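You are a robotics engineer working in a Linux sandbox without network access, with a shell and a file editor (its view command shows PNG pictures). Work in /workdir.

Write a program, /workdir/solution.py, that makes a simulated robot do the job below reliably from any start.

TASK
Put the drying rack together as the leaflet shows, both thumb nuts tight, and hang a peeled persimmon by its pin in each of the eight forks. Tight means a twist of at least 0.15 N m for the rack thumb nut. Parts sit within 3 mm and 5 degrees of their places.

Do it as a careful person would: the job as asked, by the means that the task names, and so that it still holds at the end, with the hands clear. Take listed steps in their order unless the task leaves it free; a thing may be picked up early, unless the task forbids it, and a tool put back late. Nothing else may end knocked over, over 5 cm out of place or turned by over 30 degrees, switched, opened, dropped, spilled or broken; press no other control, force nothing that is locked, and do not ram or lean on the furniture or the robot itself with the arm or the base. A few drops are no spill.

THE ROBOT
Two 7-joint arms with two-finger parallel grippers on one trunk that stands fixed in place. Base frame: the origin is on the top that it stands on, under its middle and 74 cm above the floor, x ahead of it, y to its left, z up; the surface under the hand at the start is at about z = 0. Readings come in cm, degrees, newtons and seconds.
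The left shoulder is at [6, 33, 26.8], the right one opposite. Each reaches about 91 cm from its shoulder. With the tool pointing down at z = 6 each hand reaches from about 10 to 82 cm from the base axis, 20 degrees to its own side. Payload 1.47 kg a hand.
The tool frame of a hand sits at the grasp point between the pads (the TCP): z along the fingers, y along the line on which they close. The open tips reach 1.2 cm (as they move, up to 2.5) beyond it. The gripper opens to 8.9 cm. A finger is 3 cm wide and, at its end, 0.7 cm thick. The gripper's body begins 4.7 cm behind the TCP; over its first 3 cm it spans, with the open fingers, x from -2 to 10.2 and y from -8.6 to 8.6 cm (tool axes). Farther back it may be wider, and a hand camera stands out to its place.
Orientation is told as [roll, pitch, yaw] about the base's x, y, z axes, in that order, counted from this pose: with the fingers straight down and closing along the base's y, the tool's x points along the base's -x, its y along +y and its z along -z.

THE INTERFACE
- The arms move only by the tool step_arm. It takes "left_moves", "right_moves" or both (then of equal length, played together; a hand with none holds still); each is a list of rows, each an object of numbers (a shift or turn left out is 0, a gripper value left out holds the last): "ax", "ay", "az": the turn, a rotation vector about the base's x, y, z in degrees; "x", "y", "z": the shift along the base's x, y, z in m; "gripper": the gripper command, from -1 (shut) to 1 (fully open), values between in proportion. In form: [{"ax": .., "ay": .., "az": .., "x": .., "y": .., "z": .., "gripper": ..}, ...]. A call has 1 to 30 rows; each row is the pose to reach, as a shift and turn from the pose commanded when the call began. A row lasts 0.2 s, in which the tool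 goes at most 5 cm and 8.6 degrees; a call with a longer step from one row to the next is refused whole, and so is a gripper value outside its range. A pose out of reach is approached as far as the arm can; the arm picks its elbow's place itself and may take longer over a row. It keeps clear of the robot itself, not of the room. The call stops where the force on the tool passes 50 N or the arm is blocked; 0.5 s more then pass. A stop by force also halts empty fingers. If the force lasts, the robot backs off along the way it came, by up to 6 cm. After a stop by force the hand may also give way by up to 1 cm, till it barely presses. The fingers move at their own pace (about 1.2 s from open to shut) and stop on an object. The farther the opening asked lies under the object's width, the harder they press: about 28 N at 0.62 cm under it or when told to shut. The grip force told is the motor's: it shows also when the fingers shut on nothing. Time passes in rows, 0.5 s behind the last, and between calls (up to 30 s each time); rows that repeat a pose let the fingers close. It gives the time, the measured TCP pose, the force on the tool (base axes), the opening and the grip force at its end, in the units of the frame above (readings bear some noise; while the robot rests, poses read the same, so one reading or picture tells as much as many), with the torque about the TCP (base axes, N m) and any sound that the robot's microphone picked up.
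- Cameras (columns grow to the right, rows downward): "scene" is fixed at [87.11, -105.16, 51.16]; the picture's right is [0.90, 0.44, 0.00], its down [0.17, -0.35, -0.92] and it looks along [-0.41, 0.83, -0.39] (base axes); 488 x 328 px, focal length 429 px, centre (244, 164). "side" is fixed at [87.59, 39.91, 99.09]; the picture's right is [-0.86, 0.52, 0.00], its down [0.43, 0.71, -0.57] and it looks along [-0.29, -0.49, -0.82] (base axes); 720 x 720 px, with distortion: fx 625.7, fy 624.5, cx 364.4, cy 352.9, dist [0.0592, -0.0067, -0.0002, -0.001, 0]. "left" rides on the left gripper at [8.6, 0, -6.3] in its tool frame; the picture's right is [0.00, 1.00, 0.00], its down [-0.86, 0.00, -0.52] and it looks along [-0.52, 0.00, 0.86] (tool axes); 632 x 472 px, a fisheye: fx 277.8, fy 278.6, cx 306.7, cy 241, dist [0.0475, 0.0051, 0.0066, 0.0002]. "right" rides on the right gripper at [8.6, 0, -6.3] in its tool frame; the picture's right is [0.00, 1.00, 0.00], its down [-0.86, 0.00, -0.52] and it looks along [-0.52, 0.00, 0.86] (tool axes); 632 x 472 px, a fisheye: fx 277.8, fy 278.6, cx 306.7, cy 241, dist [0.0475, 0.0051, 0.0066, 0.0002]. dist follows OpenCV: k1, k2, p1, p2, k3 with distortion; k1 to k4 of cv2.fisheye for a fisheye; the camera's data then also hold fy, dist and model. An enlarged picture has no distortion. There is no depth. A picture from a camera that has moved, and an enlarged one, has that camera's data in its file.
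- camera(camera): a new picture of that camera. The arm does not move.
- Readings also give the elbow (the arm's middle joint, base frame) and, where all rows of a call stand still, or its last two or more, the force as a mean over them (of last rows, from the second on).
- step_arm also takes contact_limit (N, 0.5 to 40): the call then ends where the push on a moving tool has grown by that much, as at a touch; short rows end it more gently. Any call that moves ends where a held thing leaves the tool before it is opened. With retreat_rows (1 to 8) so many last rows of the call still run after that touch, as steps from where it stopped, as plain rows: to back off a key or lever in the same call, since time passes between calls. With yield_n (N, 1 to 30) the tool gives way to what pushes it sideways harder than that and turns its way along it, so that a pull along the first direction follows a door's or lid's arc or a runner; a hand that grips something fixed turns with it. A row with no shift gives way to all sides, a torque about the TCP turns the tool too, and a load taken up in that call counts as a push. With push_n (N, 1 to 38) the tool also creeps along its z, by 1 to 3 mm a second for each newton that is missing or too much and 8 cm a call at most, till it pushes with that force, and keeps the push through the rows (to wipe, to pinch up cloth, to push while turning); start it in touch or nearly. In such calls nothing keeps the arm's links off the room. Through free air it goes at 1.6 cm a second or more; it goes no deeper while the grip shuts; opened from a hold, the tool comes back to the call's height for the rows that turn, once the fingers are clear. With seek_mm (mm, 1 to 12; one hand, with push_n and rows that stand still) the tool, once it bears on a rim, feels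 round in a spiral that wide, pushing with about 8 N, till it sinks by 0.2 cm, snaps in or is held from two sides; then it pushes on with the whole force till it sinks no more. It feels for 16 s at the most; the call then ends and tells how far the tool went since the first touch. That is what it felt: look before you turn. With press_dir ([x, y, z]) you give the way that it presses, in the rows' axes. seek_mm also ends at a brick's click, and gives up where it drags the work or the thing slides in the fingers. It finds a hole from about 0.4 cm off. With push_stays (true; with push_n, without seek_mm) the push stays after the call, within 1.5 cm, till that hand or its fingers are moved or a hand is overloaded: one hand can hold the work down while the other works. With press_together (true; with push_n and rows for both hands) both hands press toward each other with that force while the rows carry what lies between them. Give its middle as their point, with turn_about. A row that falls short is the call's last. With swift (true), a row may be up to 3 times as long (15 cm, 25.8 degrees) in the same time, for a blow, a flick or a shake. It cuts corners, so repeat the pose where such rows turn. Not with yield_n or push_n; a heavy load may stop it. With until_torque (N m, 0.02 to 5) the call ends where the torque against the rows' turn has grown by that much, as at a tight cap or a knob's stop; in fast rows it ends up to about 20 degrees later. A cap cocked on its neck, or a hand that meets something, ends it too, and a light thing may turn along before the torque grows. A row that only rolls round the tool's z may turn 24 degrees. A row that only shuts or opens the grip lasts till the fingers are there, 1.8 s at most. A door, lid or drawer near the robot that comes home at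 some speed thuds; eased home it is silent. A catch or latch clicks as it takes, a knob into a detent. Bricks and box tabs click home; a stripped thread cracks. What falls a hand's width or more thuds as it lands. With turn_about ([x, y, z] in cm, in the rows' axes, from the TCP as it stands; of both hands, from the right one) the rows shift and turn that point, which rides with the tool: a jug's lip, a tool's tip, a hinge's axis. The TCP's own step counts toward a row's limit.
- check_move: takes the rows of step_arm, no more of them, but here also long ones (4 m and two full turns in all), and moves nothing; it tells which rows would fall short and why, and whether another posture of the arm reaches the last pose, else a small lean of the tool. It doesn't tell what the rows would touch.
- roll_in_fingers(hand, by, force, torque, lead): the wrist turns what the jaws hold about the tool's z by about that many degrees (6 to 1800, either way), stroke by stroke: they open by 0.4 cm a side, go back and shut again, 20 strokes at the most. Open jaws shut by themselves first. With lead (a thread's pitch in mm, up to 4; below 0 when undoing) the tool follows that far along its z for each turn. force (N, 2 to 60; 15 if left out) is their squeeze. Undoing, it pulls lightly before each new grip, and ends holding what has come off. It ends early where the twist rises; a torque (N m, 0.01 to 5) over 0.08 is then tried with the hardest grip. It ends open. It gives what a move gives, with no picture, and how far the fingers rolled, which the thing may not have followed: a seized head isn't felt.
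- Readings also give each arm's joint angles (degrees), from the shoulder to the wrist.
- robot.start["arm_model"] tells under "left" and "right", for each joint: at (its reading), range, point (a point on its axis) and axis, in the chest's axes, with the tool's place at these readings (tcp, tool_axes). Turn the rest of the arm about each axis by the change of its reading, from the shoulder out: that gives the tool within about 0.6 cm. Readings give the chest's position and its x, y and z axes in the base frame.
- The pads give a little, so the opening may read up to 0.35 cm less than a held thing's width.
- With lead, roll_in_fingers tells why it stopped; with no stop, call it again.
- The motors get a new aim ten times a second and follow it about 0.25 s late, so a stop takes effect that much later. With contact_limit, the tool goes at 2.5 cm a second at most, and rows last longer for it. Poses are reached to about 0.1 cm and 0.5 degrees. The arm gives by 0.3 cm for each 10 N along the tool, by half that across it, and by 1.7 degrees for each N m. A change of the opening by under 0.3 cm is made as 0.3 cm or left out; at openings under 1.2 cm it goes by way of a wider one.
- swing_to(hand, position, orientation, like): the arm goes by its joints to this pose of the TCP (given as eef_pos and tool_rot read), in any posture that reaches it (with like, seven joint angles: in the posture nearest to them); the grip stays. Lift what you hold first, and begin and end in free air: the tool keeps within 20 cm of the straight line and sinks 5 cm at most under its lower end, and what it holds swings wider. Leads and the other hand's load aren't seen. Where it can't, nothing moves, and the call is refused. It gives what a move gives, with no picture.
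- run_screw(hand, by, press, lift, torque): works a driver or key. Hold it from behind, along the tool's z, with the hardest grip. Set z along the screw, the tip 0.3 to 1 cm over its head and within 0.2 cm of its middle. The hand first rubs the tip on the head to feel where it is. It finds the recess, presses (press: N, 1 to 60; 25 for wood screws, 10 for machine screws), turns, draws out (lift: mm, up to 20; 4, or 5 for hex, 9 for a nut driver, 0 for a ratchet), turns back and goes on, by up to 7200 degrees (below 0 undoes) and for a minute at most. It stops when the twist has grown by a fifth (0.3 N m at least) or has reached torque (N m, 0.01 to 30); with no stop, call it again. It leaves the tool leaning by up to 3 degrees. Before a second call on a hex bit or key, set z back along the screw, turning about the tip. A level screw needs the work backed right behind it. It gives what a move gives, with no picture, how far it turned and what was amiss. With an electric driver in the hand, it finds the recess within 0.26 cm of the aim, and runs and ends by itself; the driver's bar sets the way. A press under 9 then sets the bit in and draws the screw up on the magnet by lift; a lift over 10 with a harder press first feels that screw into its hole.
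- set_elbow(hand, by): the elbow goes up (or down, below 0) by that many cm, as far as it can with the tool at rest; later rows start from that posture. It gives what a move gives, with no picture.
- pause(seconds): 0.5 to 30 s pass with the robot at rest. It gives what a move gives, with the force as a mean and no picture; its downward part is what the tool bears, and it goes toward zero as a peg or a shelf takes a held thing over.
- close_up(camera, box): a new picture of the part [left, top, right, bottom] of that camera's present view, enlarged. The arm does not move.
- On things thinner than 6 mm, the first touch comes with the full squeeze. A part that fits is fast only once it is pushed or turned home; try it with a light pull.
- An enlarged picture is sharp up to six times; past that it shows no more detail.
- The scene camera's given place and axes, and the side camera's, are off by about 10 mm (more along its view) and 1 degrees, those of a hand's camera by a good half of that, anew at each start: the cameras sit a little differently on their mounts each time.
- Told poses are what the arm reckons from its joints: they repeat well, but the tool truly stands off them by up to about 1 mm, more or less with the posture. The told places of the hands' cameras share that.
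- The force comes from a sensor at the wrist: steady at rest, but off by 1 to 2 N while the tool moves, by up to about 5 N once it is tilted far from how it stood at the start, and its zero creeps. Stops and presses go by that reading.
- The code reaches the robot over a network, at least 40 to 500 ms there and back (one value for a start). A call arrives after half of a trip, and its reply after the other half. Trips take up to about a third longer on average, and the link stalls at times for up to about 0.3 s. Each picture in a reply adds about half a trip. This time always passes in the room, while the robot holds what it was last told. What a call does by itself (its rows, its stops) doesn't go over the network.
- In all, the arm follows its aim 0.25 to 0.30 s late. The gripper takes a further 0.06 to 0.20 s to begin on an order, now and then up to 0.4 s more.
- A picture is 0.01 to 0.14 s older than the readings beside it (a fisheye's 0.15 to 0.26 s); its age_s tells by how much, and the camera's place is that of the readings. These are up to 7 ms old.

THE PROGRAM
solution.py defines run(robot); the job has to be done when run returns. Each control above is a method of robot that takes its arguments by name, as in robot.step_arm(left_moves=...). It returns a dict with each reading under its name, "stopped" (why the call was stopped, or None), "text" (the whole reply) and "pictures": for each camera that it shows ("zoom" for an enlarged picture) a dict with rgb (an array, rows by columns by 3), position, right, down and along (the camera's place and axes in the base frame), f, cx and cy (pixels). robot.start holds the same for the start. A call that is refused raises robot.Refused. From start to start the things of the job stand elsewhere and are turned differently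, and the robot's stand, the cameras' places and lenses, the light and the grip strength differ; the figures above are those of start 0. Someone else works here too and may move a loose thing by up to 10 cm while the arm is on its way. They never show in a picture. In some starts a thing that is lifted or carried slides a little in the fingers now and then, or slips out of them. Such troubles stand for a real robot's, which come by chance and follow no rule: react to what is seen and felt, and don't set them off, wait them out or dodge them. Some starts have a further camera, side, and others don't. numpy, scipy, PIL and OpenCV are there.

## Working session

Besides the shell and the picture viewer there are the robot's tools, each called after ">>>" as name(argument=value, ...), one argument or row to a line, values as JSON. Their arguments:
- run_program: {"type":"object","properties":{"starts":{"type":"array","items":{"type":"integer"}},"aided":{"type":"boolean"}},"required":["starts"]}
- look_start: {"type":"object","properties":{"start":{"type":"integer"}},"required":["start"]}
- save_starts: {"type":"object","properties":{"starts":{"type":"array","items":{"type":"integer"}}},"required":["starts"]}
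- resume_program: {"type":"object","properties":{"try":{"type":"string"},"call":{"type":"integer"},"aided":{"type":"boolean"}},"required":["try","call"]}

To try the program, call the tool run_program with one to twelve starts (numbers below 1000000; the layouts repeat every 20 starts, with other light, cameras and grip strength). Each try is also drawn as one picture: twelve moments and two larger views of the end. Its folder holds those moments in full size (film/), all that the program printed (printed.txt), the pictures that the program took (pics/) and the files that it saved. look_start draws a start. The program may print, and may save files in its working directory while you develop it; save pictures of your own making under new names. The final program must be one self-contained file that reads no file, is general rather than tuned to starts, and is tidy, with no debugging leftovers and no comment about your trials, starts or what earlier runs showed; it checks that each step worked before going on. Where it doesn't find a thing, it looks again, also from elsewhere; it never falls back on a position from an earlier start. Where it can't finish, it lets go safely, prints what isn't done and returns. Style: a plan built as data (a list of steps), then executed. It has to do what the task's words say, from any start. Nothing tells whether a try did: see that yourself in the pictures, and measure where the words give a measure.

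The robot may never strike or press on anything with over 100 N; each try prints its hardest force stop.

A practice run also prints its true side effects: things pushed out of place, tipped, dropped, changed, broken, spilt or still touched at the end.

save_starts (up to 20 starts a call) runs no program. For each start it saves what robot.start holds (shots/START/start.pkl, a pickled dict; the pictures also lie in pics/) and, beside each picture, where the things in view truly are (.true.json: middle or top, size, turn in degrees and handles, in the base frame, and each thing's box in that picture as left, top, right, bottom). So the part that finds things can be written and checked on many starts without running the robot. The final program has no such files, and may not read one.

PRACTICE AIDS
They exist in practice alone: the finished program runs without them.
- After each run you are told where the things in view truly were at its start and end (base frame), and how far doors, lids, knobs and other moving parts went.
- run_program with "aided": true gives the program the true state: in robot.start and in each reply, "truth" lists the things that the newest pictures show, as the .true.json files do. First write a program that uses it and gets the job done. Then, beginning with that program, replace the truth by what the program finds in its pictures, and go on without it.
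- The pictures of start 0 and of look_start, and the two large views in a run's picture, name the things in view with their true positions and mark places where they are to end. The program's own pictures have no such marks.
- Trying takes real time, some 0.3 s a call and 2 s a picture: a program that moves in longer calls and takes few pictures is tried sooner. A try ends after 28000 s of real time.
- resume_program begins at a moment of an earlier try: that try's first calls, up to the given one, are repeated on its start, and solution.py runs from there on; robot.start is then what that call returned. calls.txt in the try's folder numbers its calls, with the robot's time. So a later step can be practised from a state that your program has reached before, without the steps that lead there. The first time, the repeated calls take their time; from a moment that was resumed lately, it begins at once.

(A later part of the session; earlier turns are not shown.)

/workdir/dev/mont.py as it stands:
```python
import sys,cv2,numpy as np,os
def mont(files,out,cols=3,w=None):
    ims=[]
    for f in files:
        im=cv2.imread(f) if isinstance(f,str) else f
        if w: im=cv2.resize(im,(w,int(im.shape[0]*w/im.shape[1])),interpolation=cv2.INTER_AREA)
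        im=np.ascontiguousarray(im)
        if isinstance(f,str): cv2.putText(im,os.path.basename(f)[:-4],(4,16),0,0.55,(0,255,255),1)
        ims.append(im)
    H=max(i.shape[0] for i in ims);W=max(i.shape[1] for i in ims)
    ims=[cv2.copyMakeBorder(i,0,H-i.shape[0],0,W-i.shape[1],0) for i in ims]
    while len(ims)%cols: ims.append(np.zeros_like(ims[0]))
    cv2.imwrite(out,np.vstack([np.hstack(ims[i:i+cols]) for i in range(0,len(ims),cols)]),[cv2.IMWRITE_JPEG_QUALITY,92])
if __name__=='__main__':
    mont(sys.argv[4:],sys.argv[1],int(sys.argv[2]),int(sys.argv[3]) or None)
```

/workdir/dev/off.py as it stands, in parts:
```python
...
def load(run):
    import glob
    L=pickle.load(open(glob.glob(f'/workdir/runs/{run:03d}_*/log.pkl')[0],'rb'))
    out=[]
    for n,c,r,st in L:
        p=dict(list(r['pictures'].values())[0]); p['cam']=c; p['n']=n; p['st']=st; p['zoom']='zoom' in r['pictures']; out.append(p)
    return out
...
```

```bash
cd /workdir; cat src/30_views.py src/40_arms.py
```

```text
# ------------------------------------------------------- pictures and fitting

class Lens:
    """How a camera sits off its told place: a shift and a turn in its own axes."""

    def __init__(self):
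        self.offset = Pose()


class View:
    """One picture with its camera, and the things that stand in the way in it."""

    def __init__(self, picture, lens, screens=()):
        self.rgb = np.asarray(picture["rgb"])
        axes = np.stack([picture["right"], picture["down"], picture["along"]], 1)
        left, _, right = np.linalg.svd(axes)
        self.told = Pose(picture["position"], left @ right)
        self.lens = lens
        self.screens = list(screens)
        self.focal = vec(picture["f"], picture.get("fy", picture["f"]))
        self.centre = vec(picture["cx"], picture["cy"]) - 0.5
        self.size = vec(self.rgb.shape[1], self.rgb.shape[0])
        self.model = picture.get("model")
        self.dist = picture.get("dist")
        self.smoothed = {}

    @property
    def eye(self):
        return self.told @ self.lens.offset

    def bent(self, angle):
        k, square_ = self.dist, angle * angle
        return angle * (1 + square_ * (k[0] + square_ * (k[1] + square_ * (k[2] + square_ * k[3]))))

    def project(self, points):
        q = self.eye.local(points)
        if self.model == "fisheye":
            radius = np.hypot(q[..., 0], q[..., 1]) + 1e-9
            flat = q[..., :2] * (self.bent(np.arctan2(radius, q[..., 2])) / radius)[..., None]
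        else:
            flat = q[..., :2] / np.maximum(q[..., 2:], 1e-3)
            if self.model == "radial":
                r2 = (flat ** 2).sum(-1, keepdims=True).clip(0, 2)
                flat = flat * (1 + r2 * (self.dist[0] + r2 * self.dist[1]))
        return self.centre + self.focal * flat

    def rays(self, pixels):
        flat = (np.asarray(pixels, float) - self.centre) / self.focal
        radius = np.linalg.norm(flat, axis=-1, keepdims=True) + 1e-9
        if self.model == "fisheye":
            angles = np.linspace(0.0, 1.5, 300)
            angle = np.interp(radius, self.bent(angles), angles)
        else:
            angle = np.arctan(radius)
        return np.concatenate([flat / radius * np.sin(angle), np.cos(angle)], -1) @ self.eye.R.T

    def on_level(self, pixels, z):
        rays, eye = self.rays(pixels), self.eye.p
        return eye + rays * (z - eye[2]) / np.minimum(rays[..., 2:], -1e-3)

    def shows(self, points, border=3.0):
        pixels = self.project(points)
        inside = ((pixels > border) & (pixels < self.size - 1 - border)).all(-1)
        ahead = unit(self.eye.local(points))[..., 2]
        return inside & (ahead > 0.52)

    def clear(self, points, margin=0.15):
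        """Which points are in the picture with no screen in front of them."""
        free = self.shows(points)
        for shape, pose in self.screens:
            index = np.flatnonzero(free)
            free[index] = ~shape.hides(pose.local(self.eye.p), pose.local(points[index]), margin)
        return free

    def sample(self, image, points):
        pixels = self.project(points).astype(np.float32)
        return cv2.remap(image, pixels[..., 0], pixels[..., 1], cv2.INTER_LINEAR, borderMode=cv2.BORDER_REPLICATE)

    def smooth(self, sigma):
        sigma = 0.7 * 1.5 ** max(0, round(math.log(max(sigma, 0.1) / 0.7, 1.5)))
        if sigma not in self.smoothed:
            self.smoothed[sigma] = cv2.GaussianBlur(self.rgb.astype(np.float32), (0, 0), sigma)
        return self.smoothed[sigma], sigma


class Traces:
    """The contrast across each visible edge sample of a placed shape, up to span to either side."""

    STEPS = 24

    def __init__(self, view, shape, pose, span):
        eye = view.eye
        index = shape.visible(pose.local(eye.p))
        self.index = index = index[view.clear(pose.at(shape.points[index]))]
        self.view, self.shape, self.span = view, shape, span
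        self.points = pose.at(shape.points[index])
        self.tangents = shape.tangents[index] @ pose.R.T
        self.across = unit(np.cross(self.tangents, self.points - eye.p))
        self.weight = shape.weight[index]
        self.step = span / self.STEPS
        self.contrast = np.zeros((len(index), 2 * self.STEPS + 1))
        if len(index):
            self.measure(view.focal[0] / np.median(np.linalg.norm(self.points - eye.p, axis=1)))

    def measure(self, scale):
        image, sigma = self.view.smooth(0.8 * self.step * scale)
        lag = max(1, round(sigma / scale / self.step))
        offsets = np.arange(-self.STEPS - lag, self.STEPS + lag + 1) * self.step
        lines = self.points[:, None] + offsets[:, None] * self.across[:, None]
        slide = 0.2 * self.shape.spacing * self.tangents[:, None]
        colour = sum(self.view.sample(image, lines + k * slide) for k in (-1, 0, 1)) / 3
        change = np.linalg.norm(colour[:, 2 * lag:] - colour[:, :-2 * lag], axis=2)
        self.contrast = change / (30.0 + np.linalg.norm(colour, axis=2).mean(1, keepdims=True))

    def rates(self, origin):
        """How far each sample moves across its edge for a twist about origin."""
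        lever = np.cross(self.points - origin, self.across) * math.radians(1.0)
        return np.hstack([self.across, lever])

    def planes(self):
        """For each sample on an edge: its place in the shape, its sight plane, its weight."""
        c, offsets = self.contrast, np.arange(-self.STEPS, self.STEPS + 1) * self.step
        peak = np.zeros_like(c, bool)
        peak[:, 1:-1] = (c[:, 1:-1] >= c[:, :-2]) & (c[:, 1:-1] > c[:, 2:]) & (c[:, 1:-1] > FAINT_EDGE)
        merit = peak * c / (c + CLEAR_EDGE) * np.exp(-(offsets / self.span) ** 2)
        rows = np.flatnonzero(peak.any(1))
        best = merit[rows].argmax(1)
        before, here, after = c[rows, best - 1], c[rows, best], c[rows, best + 1]
        shift = offsets[best] + self.step * 0.5 * (before - after) / (before - 2 * here + after - 1e-9)
        eye = self.view.eye
        normals = unit(np.cross(self.tangents[rows], self.points[rows] + shift[:, None] * self.across[rows] - eye.p))
        return self.shape.points[self.index[rows]], normals @ eye.R, self.weight[rows] * here / (here + CLEAR_EDGE)


FAINT_EDGE, CLEAR_EDGE = 0.025, 0.08


def search(shape, pose, views, moves, span):
    """The best of a grid of poses. moves lists (twist of one step, steps to either side)."""
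    counts = np.stack(np.meshgrid(*[np.arange(-n, n + 1) for _, n in moves]), -1).reshape(-1, len(moves))
    twists = counts @ np.array([twist for twist, _ in moves], float)
    score, total = np.zeros(len(twists)), 1e-6
    for view in views:
        traces = Traces(view, shape, pose, span)
        merit = traces.contrast / (traces.contrast + CLEAR_EDGE)
        merit = np.pad(merit - merit.mean(1, keepdims=True), ((0, 0), (1, 1)))
        columns = np.rint(twists @ traces.rates(pose.p).T / traces.step).astype(int) + Traces.STEPS + 1
        score += merit[np.arange(len(merit)), columns.clip(0, merit.shape[1] - 1)] @ traces.weight
        total += traces.weight.sum()
    best = score.argmax()
    return pose.nudged(twists[best]), score[best] / total


def adjust(sightings, pose, prior, stiffness, scale, lens=None):
    """Robust least squares on sight planes, for the pose and, if given, the lens's offset."""
    size = 12 if lens else 6
    for _ in range(4):
        normal, pull = np.zeros((size, size)), np.zeros(size)
        normal[:6, :6] += stiffness
        pull[:6] -= stiffness @ pose.offset_from(prior)
        for view, (points, planes, weight) in sightings:
            eye, world = view.eye, pose.at(points)
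            seen, across = eye.local(world), planes @ eye.R.T
            miss = (seen * planes).sum(1)
            weight = weight * np.clip(1 - (miss / scale) ** 2, 0, 1) ** 2 / EDGE_NOISE ** 2
            rates = [across, np.cross(world - pose.p, across) * math.radians(1.0)]
            if lens:
                rates += [-planes, -np.cross(seen, planes) * math.radians(1.0)]
            rates = np.hstack(rates)
            normal += rates.T @ (rates * weight[:, None])
            pull -= rates.T @ (miss * weight)
        if lens:
            normal[6:, 6:] += np.eye(6) / MOUNT_ERROR ** 2
            pull[6:] -= lens.offset.offset_from(Pose()) / MOUNT_ERROR ** 2
        change = np.linalg.solve(normal, pull)
        pose = pose.nudged(change[:6])
        if lens:
            lens.offset = lens.offset @ Pose(change[6:9], turn(change[9:]))
    return pose


EDGE_NOISE, MOUNT_ERROR = 0.06, 0.5


def leeway(shift, turning, axes=None):
    """Stiffness of a prior from the deviations that it allows along and about three axes."""
    stiffness = np.diag(1.0 / np.concatenate([np.broadcast_to(shift, 3), np.broadcast_to(turning, 3)]) ** 2)
    frame = np.kron(np.eye(2), np.eye(3) if axes is None else axes)
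    return frame @ stiffness @ frame.T


def fit(shape, pose, views, stiffness, spans=(0.3, 0.18, 0.12), prior=None):
    """The pose that lays the shape's edges on the pictures' edges."""
    prior = prior or pose
    for span in spans:
        sightings = [(view, Traces(view, shape, pose, span).planes()) for view in views]
        pose = adjust(sightings, pose, prior, stiffness, span)
    return pose


def support(shape, pose, view, within=0.06):
    """The share of the shape's visible edges that the picture shows within that distance."""
    traces = Traces(view, shape, pose, 2.5 * within)
    if len(traces.index) < 8:
        return 0.0
    points, planes, weight = traces.planes()
    miss = (view.eye.local(pose.at(points)) * planes).sum(1)
    return float(weight[np.abs(miss) < within].sum() / traces.weight.sum())


# ---------------------------------------------------------------------- arms

SHOULDERS = {"left": vec(6.0, 33.0, 26.8), "right": vec(6.0, -33.0, 26.8)}
WRIST_BACK, WRIST_ASIDE, ARM_SPAN = 24.7, 7.6, 64.9
FULL_OPENING, TWIST_LIMIT = 8.9, 150.0
CAMERA_AT = vec(8.6, 0.0, -6.3)


class Trouble(Exception):
    """A step didn't work out; the message says how."""


def tip_reach(opening):
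    """How far the finger tips stand beyond the TCP; the fingers swing on 5.5 cm links."""
    return math.sqrt(5.5 ** 2 - (opening / 2 - 0.9) ** 2) - 3.0


def tool_axes(yaw, lean=(0.0, 0.0, 0.0)):
    return turn(lean) @ spin(yaw) @ TOOL_DOWN


def yaw_and_lean(axes):
    lean = between(-UP, axes[:, 2])
    return heading((turn(-lean) @ axes @ TOOL_DOWN)[:, 0]), lean


def hand_boxes(opening):
    """The hand as boxes in the tool frame: (x0, x1, y0, y1, z0, z1)."""
    tip, pad = tip_reach(opening), opening / 2
    boxes = [(-3.8, 3.8, -5.2, 5.2, -16.0, -6.3), (3.0, 10.4, -2.2, 2.2, -10.5, -4.7), (-4.6, 4.6, -4.6, 4.6, -26.0, -16.0)]
    for side in (-1, 1):
        for half, inner, outer, z0, z1 in ((1.5, 0.0, 0.75, -2.6, 0.0), (1.5, 0.0, 1.9, -4.6, -2.6), (2.0, 0.3, 4.1, -9.0, -4.6)):
            ys = sorted((side * (pad + inner), side * (pad + outer)))
            boxes.append((-half, half, *ys, tip + z0, tip + z1))
    return boxes


def box_corners(box):
    return np.array(list(itertools.product(box[0:2], box[2:4], box[4:6])))


def hand_screen(opening):
    shape = Shape(1.0)
    for box in hand_boxes(opening):
        if not box[0] < CAMERA_AT[0] < box[1]:
            shape.block(box_corners(box))
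    return shape.done()


class Link:
    """The robot, with its newest readings."""

    def __init__(self, robot):
        self.robot = robot
        self.readings = robot.start

    def call(self, control, **arguments):
        try:
            reply = getattr(self.robot, control)(**arguments)
        except self.robot.Refused as refusal:
            raise Trouble(f"{control} was refused: {refusal}") from None
        if "left_eef_pos" in reply:
            self.readings = reply
        return reply


class Arm:
    """One arm with its gripper and camera."""

    def __init__(self, link, name):
        self.link, self.name = link, name
        self.shoulder = SHOULDERS[name]
        self.lens = Lens()
        self.optics = link.robot.start["pictures"][name]
        self.mount = self.pose.inverse() @ View(self.optics, self.lens).told

    def read(self, what):
        return self.link.readings[f"{self.name}_{what}"]

    @property
    def pose(self):
        return Pose(self.read("eef_pos"), Rotation.from_euler("xyz", self.read("tool_rot"), degrees=True).as_matrix() @ TOOL_DOWN)

    @property
    def opening(self):
        return float(self.read("opening"))

    @property
    def force(self):
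        return np.array(self.read("contact_force"), float)

    def neutral_yaw(self, p):
        """The yaw at which the last joint is in the middle of its range."""
        return heading(p - self.shoulder) + 180.0

    def twist(self, pose):
        return wrap(yaw_and_lean(pose.R)[0] - self.neutral_yaw(pose.p))

    def spare_reach(self, pose):
        along = pose.R[:, 2]
        wrist = pose.p - WRIST_BACK * along - self.shoulder
        depth = wrist @ along
        return ARM_SPAN - math.hypot(depth, norm(wrist - depth * along) - WRIST_ASIDE)

    def reaches(self, pose, spare=0.7):
        return self.spare_reach(pose) > spare and abs(self.twist(pose)) < TWIST_LIMIT

    def route(self, start, goal, stride):
        """Poses from start to goal that never take the last joint past its stop."""
        (_, lean0), (_, lean1) = yaw_and_lean(start.R), yaw_and_lean(goal.R)
        yaw0, yaw1 = (self.neutral_yaw(pose.p) + self.twist(pose) for pose in (start, goal))
        count = max(1, math.ceil(norm(goal.p - start.p) / stride), math.ceil((abs(yaw1 - yaw0) + norm(lean1 - lean0)) / 7.5))
        return [Pose(start.p + share * (goal.p - start.p), tool_axes(yaw0 + share * (yaw1 - yaw0), lean0 + share * (lean1 - lean0)))
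                for share in np.arange(1, count + 1) / count]

    def step(self, twists, opening=None, **options):
        rows = []
        for twist in twists:
            row = dict(zip(("x", "y", "z", "ax", "ay", "az"), map(float, np.asarray(twist) * [0.01, 0.01, 0.01, 1, 1, 1])))
            if opening is not None:
                row["gripper"] = float(np.clip(2 * opening / FULL_OPENING - 1, -1, 1))
            rows.append(row)
        return self.link.call("step_arm", **{f"{self.name}_moves": rows}, **options)["stopped"]

    def move(self, *goals, stride=3.5, rest=1, **options):
        """Goes through the goals in turn. Gives why it was stopped, or None."""
        poses = [self.pose]
        for goal in goals:
            poses += self.route(poses[-1], goal, stride)
        poses += [poses[-1]] * rest
        for first in range(0, len(poses) - 1, 22):
            stopped = self.step([pose.offset_from(poses[first]) for pose in poses[first + 1:first + 23]], **options)
            if stopped:
                return stopped
        return None

    def shift(self, by, **options):
        return self.move(self.pose.shifted(np.asarray(by, float)), **options)

    def grip(self, opening):
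        self.step([np.zeros(6)], opening)

    def wait(self, seconds=0.5):
        self.link.call("pause", seconds=seconds)

    def screens(self):
        return [(hand_screen(self.opening), self.pose)]

    def wide_view(self):
        picture = self.link.call("camera", camera=self.name)["pictures"][self.name]
        return View(picture, self.lens, self.screens())

    def close_view(self, points, border=1.0):
        """An enlarged picture of the given points with some room about them."""
        whole = View(self.optics, self.lens)
        whole.told = self.pose @ self.mount
        points = np.asarray(points, float).reshape(-1, 3)
        pixels = whole.project(points)
        room = border * whole.focal[0] / np.linalg.norm(points - whole.eye.p, axis=1).min()
        low, high = pixels.min(0) - room, pixels.max(0) + room
        half = float(np.clip((high - low).max() / 2, 45, 200))
        middle = np.clip((low + high) / 2, half, whole.size - half)
        box = [int(v) for v in (*(middle - half), *(middle + half))]
        picture = self.link.call("close_up", camera=self.name, box=box)["pictures"]["zoom"]
        return View(picture, self.lens, self.screens())

    def unfold(self, position):
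        """Swings to the position with the elbow up and the last joint mid-range."""
        outward = heading(position - self.shoulder)
        first_joint = -outward if self.name == "left" else outward
        self.link.call("swing_to", hand=self.name, position=[float(v) for v in position],
                       orientation=[0.0, 0.0, float(wrap(outward + 180.0))], like=[first_joint, 0, 0, 110, 0, 75, 0])
```

```bash
cd /workdir; cat dev/lib.py dev/devtools.py dev/e3.py dev/e4.py dev/e5.py
```

```text
import glob,pickle,sys,os
sys.path.insert(0,'/workdir/dev')
for _f in sorted(glob.glob('/workdir/src/*.py')):
    exec(compile(open(_f).read(),_f,'exec'))
from mont import mont
np.set_printoptions(suppress=True,precision=3,linewidth=200)
def loadlog(run):
    L=pickle.load(open(glob.glob(f'/workdir/runs/{run:03d}_*/log.pkl')[0],'rb')); out={}
    for n,c,r,st in L:
        p=dict(list(r['pictures'].values())[0]); p['cam']=c; p['n']=n; p['st']=st; p['zoom']='zoom' in r['pictures']; p['truth']=r.get('truth'); out[n]=p
    return out
def draw(view,items,im=None,sc=1):
    if im is None: im=cv2.resize(view.rgb[:,:,::-1],None,fx=sc,fy=sc,interpolation=cv2.INTER_CUBIC).copy()
    for shape,pose in items:
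        i=shape.visible(pose.local(view.eye.p)); P=pose.at(shape.points[i]); P=P[view.clear(P)]
        for u in (view.project(P)+0.5)*sc-0.5: cv2.circle(im,(int(round(u[0]*16)),int(round(u[1]*16))),14,(255,255,0),-1,cv2.LINE_AA,4)
    return im
def paramfit(build,par,free,pose,V,spans=(0.3,0.2,0.12,0.1),dof=(0,1,5)):
    from scipy.optimize import least_squares
    from scipy.spatial import cKDTree
    par=dict(par)
    for span in spans:
        s=build(**par); T=cKDTree(s.points); S=[]
        for v in V:
            p,n,w=Traces(v,s,pose,span).planes()
            if len(p): S.append((v,T.query(p)[1],n,w))
        D=[]
        for k in free:
            for e in (1e-4,-1e-4):
                q=build(**{**par,k:par[k]+e})
                if len(q.points)==len(s.points): D.append((q.points-s.points)/e); break
        D=np.array(D)
        def tw(x):
            t=np.zeros(6); t[list(dof)]=x[:len(dof)]; return t
        def res(x):
            P=pose.nudged(tw(x)).at(s.points+np.tensordot(x[len(dof):],D,1))
            return np.concatenate([(v.eye.local(P[i])*n).sum(1)*np.sqrt(w) for v,i,n,w in S]+[x*0.01])
        r=least_squares(res,np.zeros(len(dof)+len(free)),loss='cauchy',f_scale=0.025)
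        pose=pose.nudged(tw(r.x))
        for k,d in zip(free,r.x[len(dof):]): par[k]+=d
    print({k:round(float(par[k]),3) for k in free},pose.p,round(pose.yaw,2),'med',np.median(abs(r.fun)).round(4),len(r.fun))
    return par,pose
import pickle as _pk
np.set_printoptions(suppress=True,precision=2,linewidth=200)
LOG=[]; NCALL=[0]; TRUTH={}
_call=Link.call
def _logged(self,control,**a):
    r=_call(self,control,**a); NCALL[0]+=1
    if r.get('pictures'): LOG.append((NCALL[0],a.get('camera'),r,{k:v for k,v in self.readings.items() if k not in('pictures','truth')}))
    if r.get('truth'): TRUTH['now']=r['truth']
    extra=[l for l in r['text'].split('\n') if not l.startswith(('left_','right_','left joints','right joints','chest','time_s'))]
    if control not in('camera','close_up') and (extra or r.get('stopped')): print('   [%d %s]'%(NCALL[0],control),' | '.join(extra)[:400])
    return r
Link.call=_logged
def show(a,tag=''):
    print(NCALL[0],tag,a.name[0],a.read('eef_pos'),a.read('tool_rot'),'F',a.read('contact_force'),'T',a.read('ft_torque'),'o',a.opening,'g',a.read('gripper_force'),'q',[round(q) for q in a.read('joint angles')])
def dump(): _pk.dump(LOG,open('log.pkl','wb'))
def fixed(link,cam,P,half):
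    v=View(link.robot.start['pictures'][cam] if cam in link.robot.start['pictures'] else link.call('camera',camera=cam)['pictures'][cam],Lens()); u=np.clip(v.project(np.array(P,float)),half,v.size-half)
    return link.call('close_up',camera=cam,box=[int(x) for x in (*(u-half),*(u+half))])
def truth(name): return [t for t in TRUTH.get('now',[]) if name in t['name']]
def run(robot):
    link=Link(robot); L=Arm(link,'left'); R=Arm(link,'right')
    L.lens.offset=Pose([-0.39,-0.23,-0.19],turn([0.3,-0.17,0.45])); R.lens.offset=Pose([-0.15,-0.03,0.6],turn([0.72,0.23,-0.11]))
    R.move(Pose([42,-40,36],R.pose.R)); L.move(Pose([42,25,36],L.pose.R))
    R.unfold(vec(45,-40,36)); L.unfold(vec(45,35,36))
    # gripper shape
    for yaw in (-58+180,32+180):
      for o in (8.9,3):
        R.move(Pose([58,-45,22],tool_axes(yaw))); R.grip(o); fixed(link,'scene',[58,-45,32],110)
    R.wide_view()
    # tip depth on the bare table
    for o in (8.9,6,3.5,1.6,0):
        R.move(Pose([52,-18.5,14],tool_axes(90))); R.grip(o); R.move(Pose([52,-18.5,3.3],tool_axes(90)),rest=2)
        s=R.shift([0,0,-2.5],stride=0.1,contact_limit=3); R.wait(); show(R,f'touch {o} {tip_reach(R.opening):.2f}')
        R.shift([0,0,2])
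    # small moves
    R.move(Pose([52,-18.5,14],tool_axes(180)),rest=3); show(R)
    for d in ([.03,0,0],[.03,0,0],[.05,0,0],[-.05,0,0],[-.1,0,0],[0,.05,0],[0,-.05,0],[0,-.1,0]):
        p=R.pose; R.step([[*d,0,0,0]]*2); print(d,R.pose.offset_from(p))
    for d in ([.2,0,0],[-.2,0,0],[0,.3,0],[0,-.3,0],[0,0,.3],[0,0,-.3]):
        p=R.pose; R.step([[0,0,0,*d]]*2); print(d,R.pose.offset_from(p))
    # post
    R.grip(4); R.move(Pose([45,-33,22],tool_axes(180)),Pose([41.5,-33.5,19],tool_axes(180)),rest=3)
    post=level(41.5,-33.5,0.5,90)
    v=R.close_view(post.at([[0,0,0],[0,0,13]]),2); post=fit(POST,post,[v],leeway([1,1,.05],[1,1,5])); print(post.p,post.yaw,post.tilt,support(POST,post,v))
    g=Pose(post.at([0,0,POST_WOOD-2.2+2.5]),tool_axes(post.yaw+90))
    R.move(g.shifted(5*UP),g,stride=1.5,rest=3); show(R,'at'); R.grip(0); show(R,'shut')
    R.shift([0,0,4],stride=1); show(R,'lift')
    held=g.inverse()@post
    v=R.close_view((R.pose@held).at([[0,0,0],[0,0,13]]),2); q=fit(POST,R.pose@held,[v],leeway([1,.1,1],[1,3,1])); print('inhand',(R.pose.inverse()@q).offset_from(held),support(POST,q,v)); held=R.pose.inverse()@q
    base=level(51.8,-4.5,0,176)
    def goal(z): return base@level(8,0,z,-90)@held.inverse()
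    R.move(R.pose.shifted(4*UP),goal(8.5),goal(5.6),rest=3); show(R,'over')
    for k in range(3):
        v=R.close_view(np.vstack([(R.pose@held).at([[0,0,0],[0,0,8]]),base.at([[8,7,2],[8,-7,2],[13,0,2]])]),1)
        q=fit(POST,R.pose@held,[v],leeway([1,.1,1],[1,3,1])); print('inhand',(R.pose.inverse()@q).offset_from(held),support(POST,q,v)); held=R.pose.inverse()@q
        v.screens.append((POST,q)); base=fit(BASE,base,[v],leeway([1,1,.05],[.1,.1,2])); print('base',base.p,base.yaw,support(BASE,base,v))
        print('err',(base@level(8,0,5.1,-90)).offset_from(q))
        R.move(goal(5.1),rest=2)
    print('err',(base@level(8,0,5.1,-90)).offset_from(R.pose@held))
    R.shift([0,0,-3.6],stride=0.2,contact_limit=4); R.wait(); show(R,'down'); print('foot',base.local((R.pose@held).p))
    fixed(link,'side',base.at([8,0,8]),50)
    dump()
def settle(a,goal,point,tol=0.05):
    for k in range(4):
        e=goal.offset_from(a.pose); miss=norm((goal.at(point)-a.pose.at(point))[:2])
        if miss<tol and norm(e[3:])<0.6: break
        e[3:]=0 if norm(e[3:])<0.6 else e[3:]
        e[:3]=goal.at(point)-a.pose.nudged(np.r_[0,0,0,e[3:]]).at(point)
        a.step([e,e])
    print('   settle',k,(goal.at(point)-a.pose.at(point)),goal.offset_from(a.pose)[3:])
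def run(robot):
    link=Link(robot); 
    robot.start['pictures']={c:link.call('camera',camera=c)['pictures'][c] for c in ('left','right','side','scene')}
    L=Arm(link,'left'); R=Arm(link,'right')
    L.lens.offset=Pose([-0.39,-0.23,-0.19],turn([0.3,-0.17,0.45])); R.lens.offset=Pose([-0.15,-0.03,0.6],turn([0.72,0.23,-0.11]))
    R.shift([0,0,-0.6],stride=0.1,contact_limit=15); R.wait(); show(R,'pressed')
    R.shift([0,0,0.5],stride=0.1,contact_limit=5); R.wait(); show(R,'pulled')
    R.shift([0,0,-0.6],stride=0.1,contact_limit=4); R.grip(4); R.shift([0,0,9])
    R.move(Pose([45,-33,22],tool_axes(180)),Pose([41.5,-42.5,19],tool_axes(180)),rest=3)
    post=level(41.5,-42.5,0.5,90)
    g=Pose(post.at([0,0,POST_WOOD-2.2+2.5]),tool_axes(post.yaw+90))
    R.move(g.shifted(5*UP),g,stride=1.5,rest=3); R.grip(0); held=R.pose.inverse()@post
    R.shift([0,0,14],stride=2); show(R,'lift')
    base=level(51.8,-4.53,0,176.05)
    def goal(z): return base@level(-8,0,z,-90)@held.inverse()
    R.move(goal(13),goal(5.3),rest=3); settle(R,goal(5.3),held.p)
    R.shift([0,0,-3.8],stride=0.2,contact_limit=4); R.wait(); show(R,'down'); print('foot',base.local((R.pose@held).p))
    R.grip(4); R.shift([0,0,9]); R.move(Pose([45,-45,28],tool_axes(180)))
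    # rail
    L.grip(4.5); rail=level(52.05,27.4,1.5,0.6)
    g=Pose(rail.at([0,0,0.2+2.48]),tool_axes(rail.yaw+180))
    L.move(g.shifted(14*UP),rest=3)
    v=L.close_view(rail.at([[13.5,6,0],[-13.5,-6,0],[13.5,-6,0]]),1); rail=fit(RAIL,rail,[v],leeway([1,1,.05],[.1,.1,5])); print('rail',rail.p,rail.yaw,support(RAIL,rail,v))
    g=Pose(rail.at([0,0,0.2+2.48]),tool_axes(rail.yaw+180))
    L.move(g,stride=1.5,rest=2); L.grip(0); show(L,'shut'); held=L.pose.inverse()@rail
    L.shift([0,0,18],stride=2); show(L,'lift')
    def goal(z): return base@level(0,0,z,180)@held.inverse()
    L.move(goal(17.5),rest=3); show(L,'over')
    v=L.close_view((L.pose@held).at([[13.5,6,0],[-9,-6,0],[13.5,-6,0]]),1)
    q=fit(RAIL,L.pose@held,[v],leeway([1,.1,1],[1,3,1])); print('inhand',(L.pose.inverse()@q).offset_from(held),support(RAIL,q,v)); held=L.pose.inverse()@q
    v.screens.append((RAIL,q)); b=fit(BASE,base,[v],leeway([1,1,.05],[.1,.1,2])); print('base',b.p,b.yaw,support(BASE,b,v))
    L.move(goal(15.5)); settle(L,goal(15.5),held.p)
    L.close_view((L.pose@held).at([[8,0,1.6]]),2)
    L.shift([0,0,-3.4],stride=0.2,contact_limit=4); L.wait(); show(L,'down'); print('rail at',(base.inverse()@L.pose@held).p)
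    L.grip(4.5); L.shift([0,0,8]); fixed(link,'side',base.at([0,0,10]),130)
    # nut
    nut=level(47.7,14.1,0.5,-91.2+22.5)
    g=Pose(nut.at([0,0,0.7+2.48]),tool_axes(nut.yaw+225))
    L.move(g.shifted(20*UP),g.shifted(6*UP),rest=3)
    v=L.close_view(nut.at([[0,0,1]]),2.5); nut=fit(NUT,nut,[v],leeway([1,1,.05],[.1,.1,5])); print('nut',nut.p,nut.yaw,support(NUT,nut,v))
    g=Pose(nut.at([0,0,0.7+2.48]),tool_axes(nut.yaw+225))
    L.move(g,stride=1.5,rest=2); settle(L,g,vec(0,0,2)); L.grip(0); show(L,'shut'); held=L.pose.inverse()@nut
    L.shift([0,0,18],stride=2); show(L,'lift')
    def goal(z): return base@level(8,0,z,90)@held.inverse()
    L.move(goal(18),goal(15.7),rest=3); show(L,'over')
    v=L.close_view((L.pose@held).at([[0,0,0]]),4)
    q=fit(NUT,L.pose@held,[v],leeway([1,.1,1],[1,3,1])); print('inhand',(L.pose.inverse()@q).offset_from(held),support(NUT,q,v))
    settle(L,goal(15.5),held.p)
    L.shift([0,0,-1.5],stride=0.1,contact_limit=3); L.wait(); show(L,'down'); print('nut at',(base.inverse()@L.pose@held).p)
    fixed(link,'scene',base.at([8,0,15]),25)
    dump()
def run(robot):
    link=Link(robot); 
    robot.start['pictures']={c:link.call('camera',camera=c)['pictures'][c] for c in ('left','right','side','scene')}
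    L=Arm(link,'left'); R=Arm(link,'right')
    L.lens.offset=Pose([-0.39,-0.23,-0.19],turn([0.3,-0.17,0.45]))
    show(L)
    for k,by in enumerate((360,1800,1800)):
        r=link.call('roll_in_fingers',hand='left',by=by,force=15,torque=0.22,lead=1.0); show(L,'roll'); print(r['time_s'],[k for k in r if k not in robot.start])
        fixed(link,'scene',[43.8,-4,15],25); print(truth('nut'))
    dump()
```

```bash
cd /workdir; ls shots/2/pics; python3 - <<'E'
import json
for n in ('scene','side'):
    d=json.load(open(f'shots/2/pics/000_{n}.true.json'))
    for t in (d if isinstance(d,list) else d['things']): print(t)
    print()
    break
E
cat runs/008_start2/printed.txt | head -40; cat runs/007_start2/printed.txt | head -60
```

```text
000_left.json
000_left.png
000_left.true.json
000_right.json
000_right.png
000_right.true.json
000_scene.json
000_scene.png
000_scene.true.json
000_side.json
000_side.png
000_side.true.json
{'name': 'drying rack base', 'centre': [51.8, -4.5, 2.4], 'size': [28.0, 15.0, 4.8], 'yaw': 176.0, 'tilt': 0, 'foot_top_z': [0.0, 4.8], 'box': [189, 149, 317, 215]}
{'name': 'rack post', 'centre': [41.5, -42.5, 7.1], 'size': [2.0, 2.0, 13.2], 'yaw': 90.0, 'tilt': 0, 'foot_top_z': [0.5, 13.7], 'box': [78, 179, 99, 235]}
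{'name': 'rack post', 'centre': [41.5, -33.5, 7.1], 'size': [2.0, 2.0, 13.2], 'yaw': 90.0, 'tilt': 0, 'foot_top_z': [0.5, 13.7], 'box': [117, 162, 135, 214]}
{'name': 'fork rail', 'centre': [52.0, 27.4, 2.3], 'size': [27.0, 12.2, 1.6], 'yaw': -179.0, 'tilt': 0, 'foot_top_z': [1.5, 3.1], 'box': [268, 118, 367, 155]}
{'name': 'peeled persimmon', 'centre': [62.5, -46.2, 3.8], 'size': [5.3, 5.3, 6.5], 'yaw': 90.0, 'tilt': 0, 'foot_top_z': [0.5, 7.0], 'box': [136, 263, 169, 304]}
{'name': 'peeled persimmon', 'centre': [62.5, -38.0, 3.8], 'size': [5.3, 5.3, 6.5], 'yaw': 127.0, 'tilt': 0, 'foot_top_z': [0.5, 7.0], 'box': [172, 238, 202, 277]}
{'name': 'peeled persimmon', 'centre': [66.8, -21.9, 3.3], 'size': [5.3, 5.3, 6.5], 'yaw': 14.0, 'tilt': 0, 'foot_top_z': [0.0, 6.5], 'box': [247, 209, 274, 244]}
{'name': 'peeled persimmon', 'centre': [53.5, -46.2, 3.8], 'size': [5.3, 5.3, 6.5], 'yaw': -159.0, 'tilt': 0, 'foot_top_z': [0.5, 7.0], 'box': [101, 241, 132, 280]}
{'name': 'peeled persimmon', 'centre': [53.5, -38.0, 3.8], 'size': [5.3, 5.3, 6.5], 'yaw': -122.0, 'tilt': 0, 'foot_top_z': [0.5, 7.0], 'box': [138, 220, 166, 256]}
{'name': 'peeled persimmon', 'centre': [53.5, -29.8, 3.8], 'size': [5.3, 5.3, 6.5], 'yaw': -85.0, 'tilt': 0, 'foot_top_z': [0.5, 7.0], 'box': [170, 201, 196, 235]}
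{'name': 'peeled persimmon', 'centre': [62.7, 15.5, 3.8], 'size': [5.3, 5.3, 6.5], 'yaw': -47.0, 'tilt': 0, 'foot_top_z': [0.5, 7.0], 'box': [321, 140, 341, 166]}
{'name': 'peeled persimmon', 'centre': [54.2, 15.4, 3.8], 'size': [5.3, 5.3, 6.5], 'yaw': -10.0, 'tilt': 0, 'foot_top_z': [0.5, 7.0], 'box': [292, 132, 312, 157]}
{'name': 'rack thumb nut', 'centre': [47.7, 14.1, 1.5], 'size': [2.8, 2.8, 1.9], 'yaw': -91.0, 'tilt': 0, 'foot_top_z': [0.5, 2.4], 'box': [274, 142, 284, 151]}
{'name': 'rack thumb nut', 'centre': [39.6, 12.3, 1.5], 'size': [2.8, 2.8, 1.9], 'yaw': -151.0, 'tilt': 0, 'foot_top_z': [0.5, 2.4], 'box': [247, 137, 257, 146]}
{'name': 'fork rail tray', 'centre': [52.1, 22.4, 0.8], 'size': [26.0, 32.0, 1.5], 'yaw': 91.0, 'tilt': 0, 'foot_top_z': [0.0, 1.5], 'box': [237, 117, 378, 179]}
{'name': 'drying rack leaflet', 'centre': [24.2, -6.5, 13.3], 'size': [42.0, 19.3, 26.5], 'yaw': 92.0, 'tilt': 0, 'foot_top_z': [0.0, 26.5], 'box': [71, 40, 239, 195]}

4  l [44.78, -4.56, 17.77] [0.1, 0.7, 131.2] F [0.0, -0.5, 0.6] T [0.08, 0.0, 0.0] o 2.56 g 28.2 q [24, 16, 22, 106, -7, 58, 0]
   [5 roll_in_fingers] heard: thud | stops so far: 1, the hardest at 58 N | fingers rolled: 190.0 | strokes: 2 | stopped: the grip shut on nothing
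5 roll l [44.8, -4.54, 17.64] [-0.3, 0.2, 120.9] F [0.3, -0.3, 0.6] T [0.05, 0.03, 0.01] o 0.0 g 22.7 q [17, 18, 30, 106, -11, 59, -8]
229.7 ['heard', 'fingers rolled', 'strokes']
[{'name': 'rack thumb nut', 'centre': [53.9, -6.3, 3.0], 'size': [2.8, 2.8, 1.9], 'yaw': 167.0, 'tilt': 180, 'foot_top_z': [2.0, 3.9]}, {'name': 'rack thumb nut', 'centre': [40.3, 12.0, 1.5], 'size': [2.8, 2.8, 1.9], 'yaw': -151.0, 'tilt': 0, 'foot_top_z': [0.5, 2.4]}]
   [7 roll_in_fingers] stops so far: 1, the hardest at 58 N | fingers rolled: 0.0 | strokes: 0 | stopped: the jaws are shut, and hold nothing
7 roll l [44.8, -4.54, 17.65] [-0.3, 0.2, 120.9] F [0.1, -0.3, 0.5] T [0.04, 0.01, 0.01] o 0.0 g 23.3 q [17, 18, 30, 106, -11, 59, -8]
231.9 ['fingers rolled', 'strokes']
[{'name': 'rack thumb nut', 'centre': [53.9, -6.3, 3.0], 'size': [2.8, 2.8, 1.9], 'yaw': 167.0, 'tilt': 180, 'foot_top_z': [2.0, 3.9]}, {'name': 'rack thumb nut', 'centre': [40.3, 12.0, 1.5], 'size': [2.8, 2.8, 1.9], 'yaw': -151.0, 'tilt': 0, 'foot_top_z': [0.5, 2.4]}]
   [9 roll_in_fingers] stops so far: 1, the hardest at 58 N | fingers rolled: 0.0 | strokes: 0 | stopped: the jaws are shut, and hold nothing
9 roll l [44.8, -4.54, 17.65] [-0.3, 0.2, 120.9] F [0.1, -0.3, 0.5] T [0.05, 0.01, 0.01] o 0.0 g 23.1 q [17, 18, 30, 106, -11, 59, -8]
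234.1 ['fingers rolled', 'strokes']
[{'name': 'rack thumb nut', 'centre': [53.9, -6.3, 3.0], 'size': [2.8, 2.8, 1.9], 'yaw': 167.0, 'tilt': 180, 'foot_top_z': [2.0, 3.9]}, {'name': 'rack thumb nut', 'centre': [40.3, 12.0, 1.5], 'size': [2.8, 2.8, 1.9], 'yaw': -151.0, 'tilt': 0, 'foot_top_z': [0.5, 2.4]}]
6 pressed r [43.91, -3.95, 12.91] [-0.3, 0.5, 176.3] F [-2.9, -1.5, 11.4] T [-0.15, 0.17, -0.01] o 2.0 g 27.6 q [8, 10, 30, 124, -7, 47, 46]
8 pulled r [43.85, -4.01, 12.92] [-0.5, 0.7, 176.3] F [0.8, 0.7, 2.9] T [0.01, -0.08, 0.0] o 2.0 g 28.1 q [8, 9, 30, 125, -7, 47, 46]
   [9 step_arm] stopped in row 4 (right hand): the force on the tool changed by as much as was asked; the commanded pose now lies on the row's line, as far along as the tool got
15 lift r [41.55, -42.51, 25.44] [0.0, 0.0, -179.8] F [-0.3, 0.0, -0.1] T [-0.01, -0.04, -0.02] o 2.0 g 27.9 q [-12, -21, -2, 133, -1, 68, -14]
   settle 0 [0.03 0.02 0.02] [0.01 0.1  0.25]
   [17 step_arm] stopped in row 20 (right hand): the force on the tool changed by as much as was asked; the commanded pose now lies on the row's line, as far along as the tool got
18 down r [59.75, -5.06, 12.9] [0.0, 0.1, 176.0] F [-0.5, 0.1, 0.7] T [0.01, -0.01, -0.01] o 2.0 g 28.3 q [12, 33, 20, 90, -12, 59, 39]
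foot [-8.04 -0.01  2.  ]
rail [52.12 27.43  1.54] 0.21861303326206438 0.6925800985619586
26 shut l [52.09, 27.38, 4.21] [0.0, -0.1, -179.8] F [0.3, -0.1, 0.2] T [0.0, -0.02, 0.0] o 2.4 g 27.4 q [4, 17, 3, 130, -2, 33, 8]
27 lift l [52.02, 27.43, 22.22] [0.0, -0.1, -179.8] F [0.3, -0.5, -0.6] T [0.07, 0.03, 0.02] o 2.4 g 27.5 q [3, -1, 4, 119, 0, 62, 7]
28 over l [51.8, -4.6, 20.14] [0.0, -0.5, 175.9] F [0.3, -0.3, -0.6] T [0.05, 0.04, 0.01] o 2.4 g 27.6 q [26, 26, 17, 88, -8, 68, 40]
inhand [-0.    0.01  0.05  0.   -0.05  0.26] 0.7171889787133462
base [51.72 -4.46 -0.01] 176.01404036533074 0.7116884054016894
   settle 3 [0.01 0.01 0.  ] [-0.11  0.22 -0.01]
   [35 step_arm] stopped in row 17 (left hand): the force on the tool changed by as much as was asked; the commanded pose now lies on the row's line, as far along as the tool got
36 down l [51.8, -4.62, 15.23] [0.0, 0.0, 176.4] F [0.3, -0.6, 0.9] T [0.07, 0.18, 0.02] o 2.4 g 27.9 q [26, 28, 16, 93, -9, 60, 41]
rail at [-0.04  0.05 12.51]
nut [47.73 14.05  0.5 ] -68.92157166991771 0.7544064881292345
   settle 0 [-0.01  0.03 -0.07] [-0.08 -0.18  0.18]
43 shut l [47.75, 14.02, 3.74] [0.0, -0.2, 155.9] F [0.3, -0.2, 0.5] T [0.03, 0.05, 0.01] o 2.6 g 28.0 q [13, 17, 11, 131, -6, 32, 5]
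44 lift l [47.77, 14.03, 21.76] [0.0, -0.2, 155.9] F [0.2, -0.6, 0.1] T [0.08, 0.02, 0.0] o 2.6 g 27.9 q [12, -1, 13, 120, 0, 61, 0]
45 over l [43.79, -4.0, 18.91] [0.1, 0.0, 131.0] F [0.1, -0.4, 0.1] T [0.05, 0.02, 0.01] o 2.6 g 27.6 q [24, 14, 23, 107, -6, 60, 0]
inhand [ 0.    0.   -0.01 -0.02  0.11  0.07] 0.6954017452868435
   settle 0 [ 0.03 -0.   -0.17] [ 0.22  0.06 -0.13]
   [47 step_arm] stopped in row 13 (left hand): the force on the tool changed by as much as was asked; the commanded pose now lies on the row's line, as far along as the tool got
48 down l [43.82, -4.03, 17.98] [0.1, -0.1, 131.0] F [0.2, -0.4, 0.6] T [0.07, 0.04, -0.01] o 2.6 g 27.8 q [24, 15, 23, 108, -7, 59, 0]
nut at [ 8.    0.02 14.74]
```

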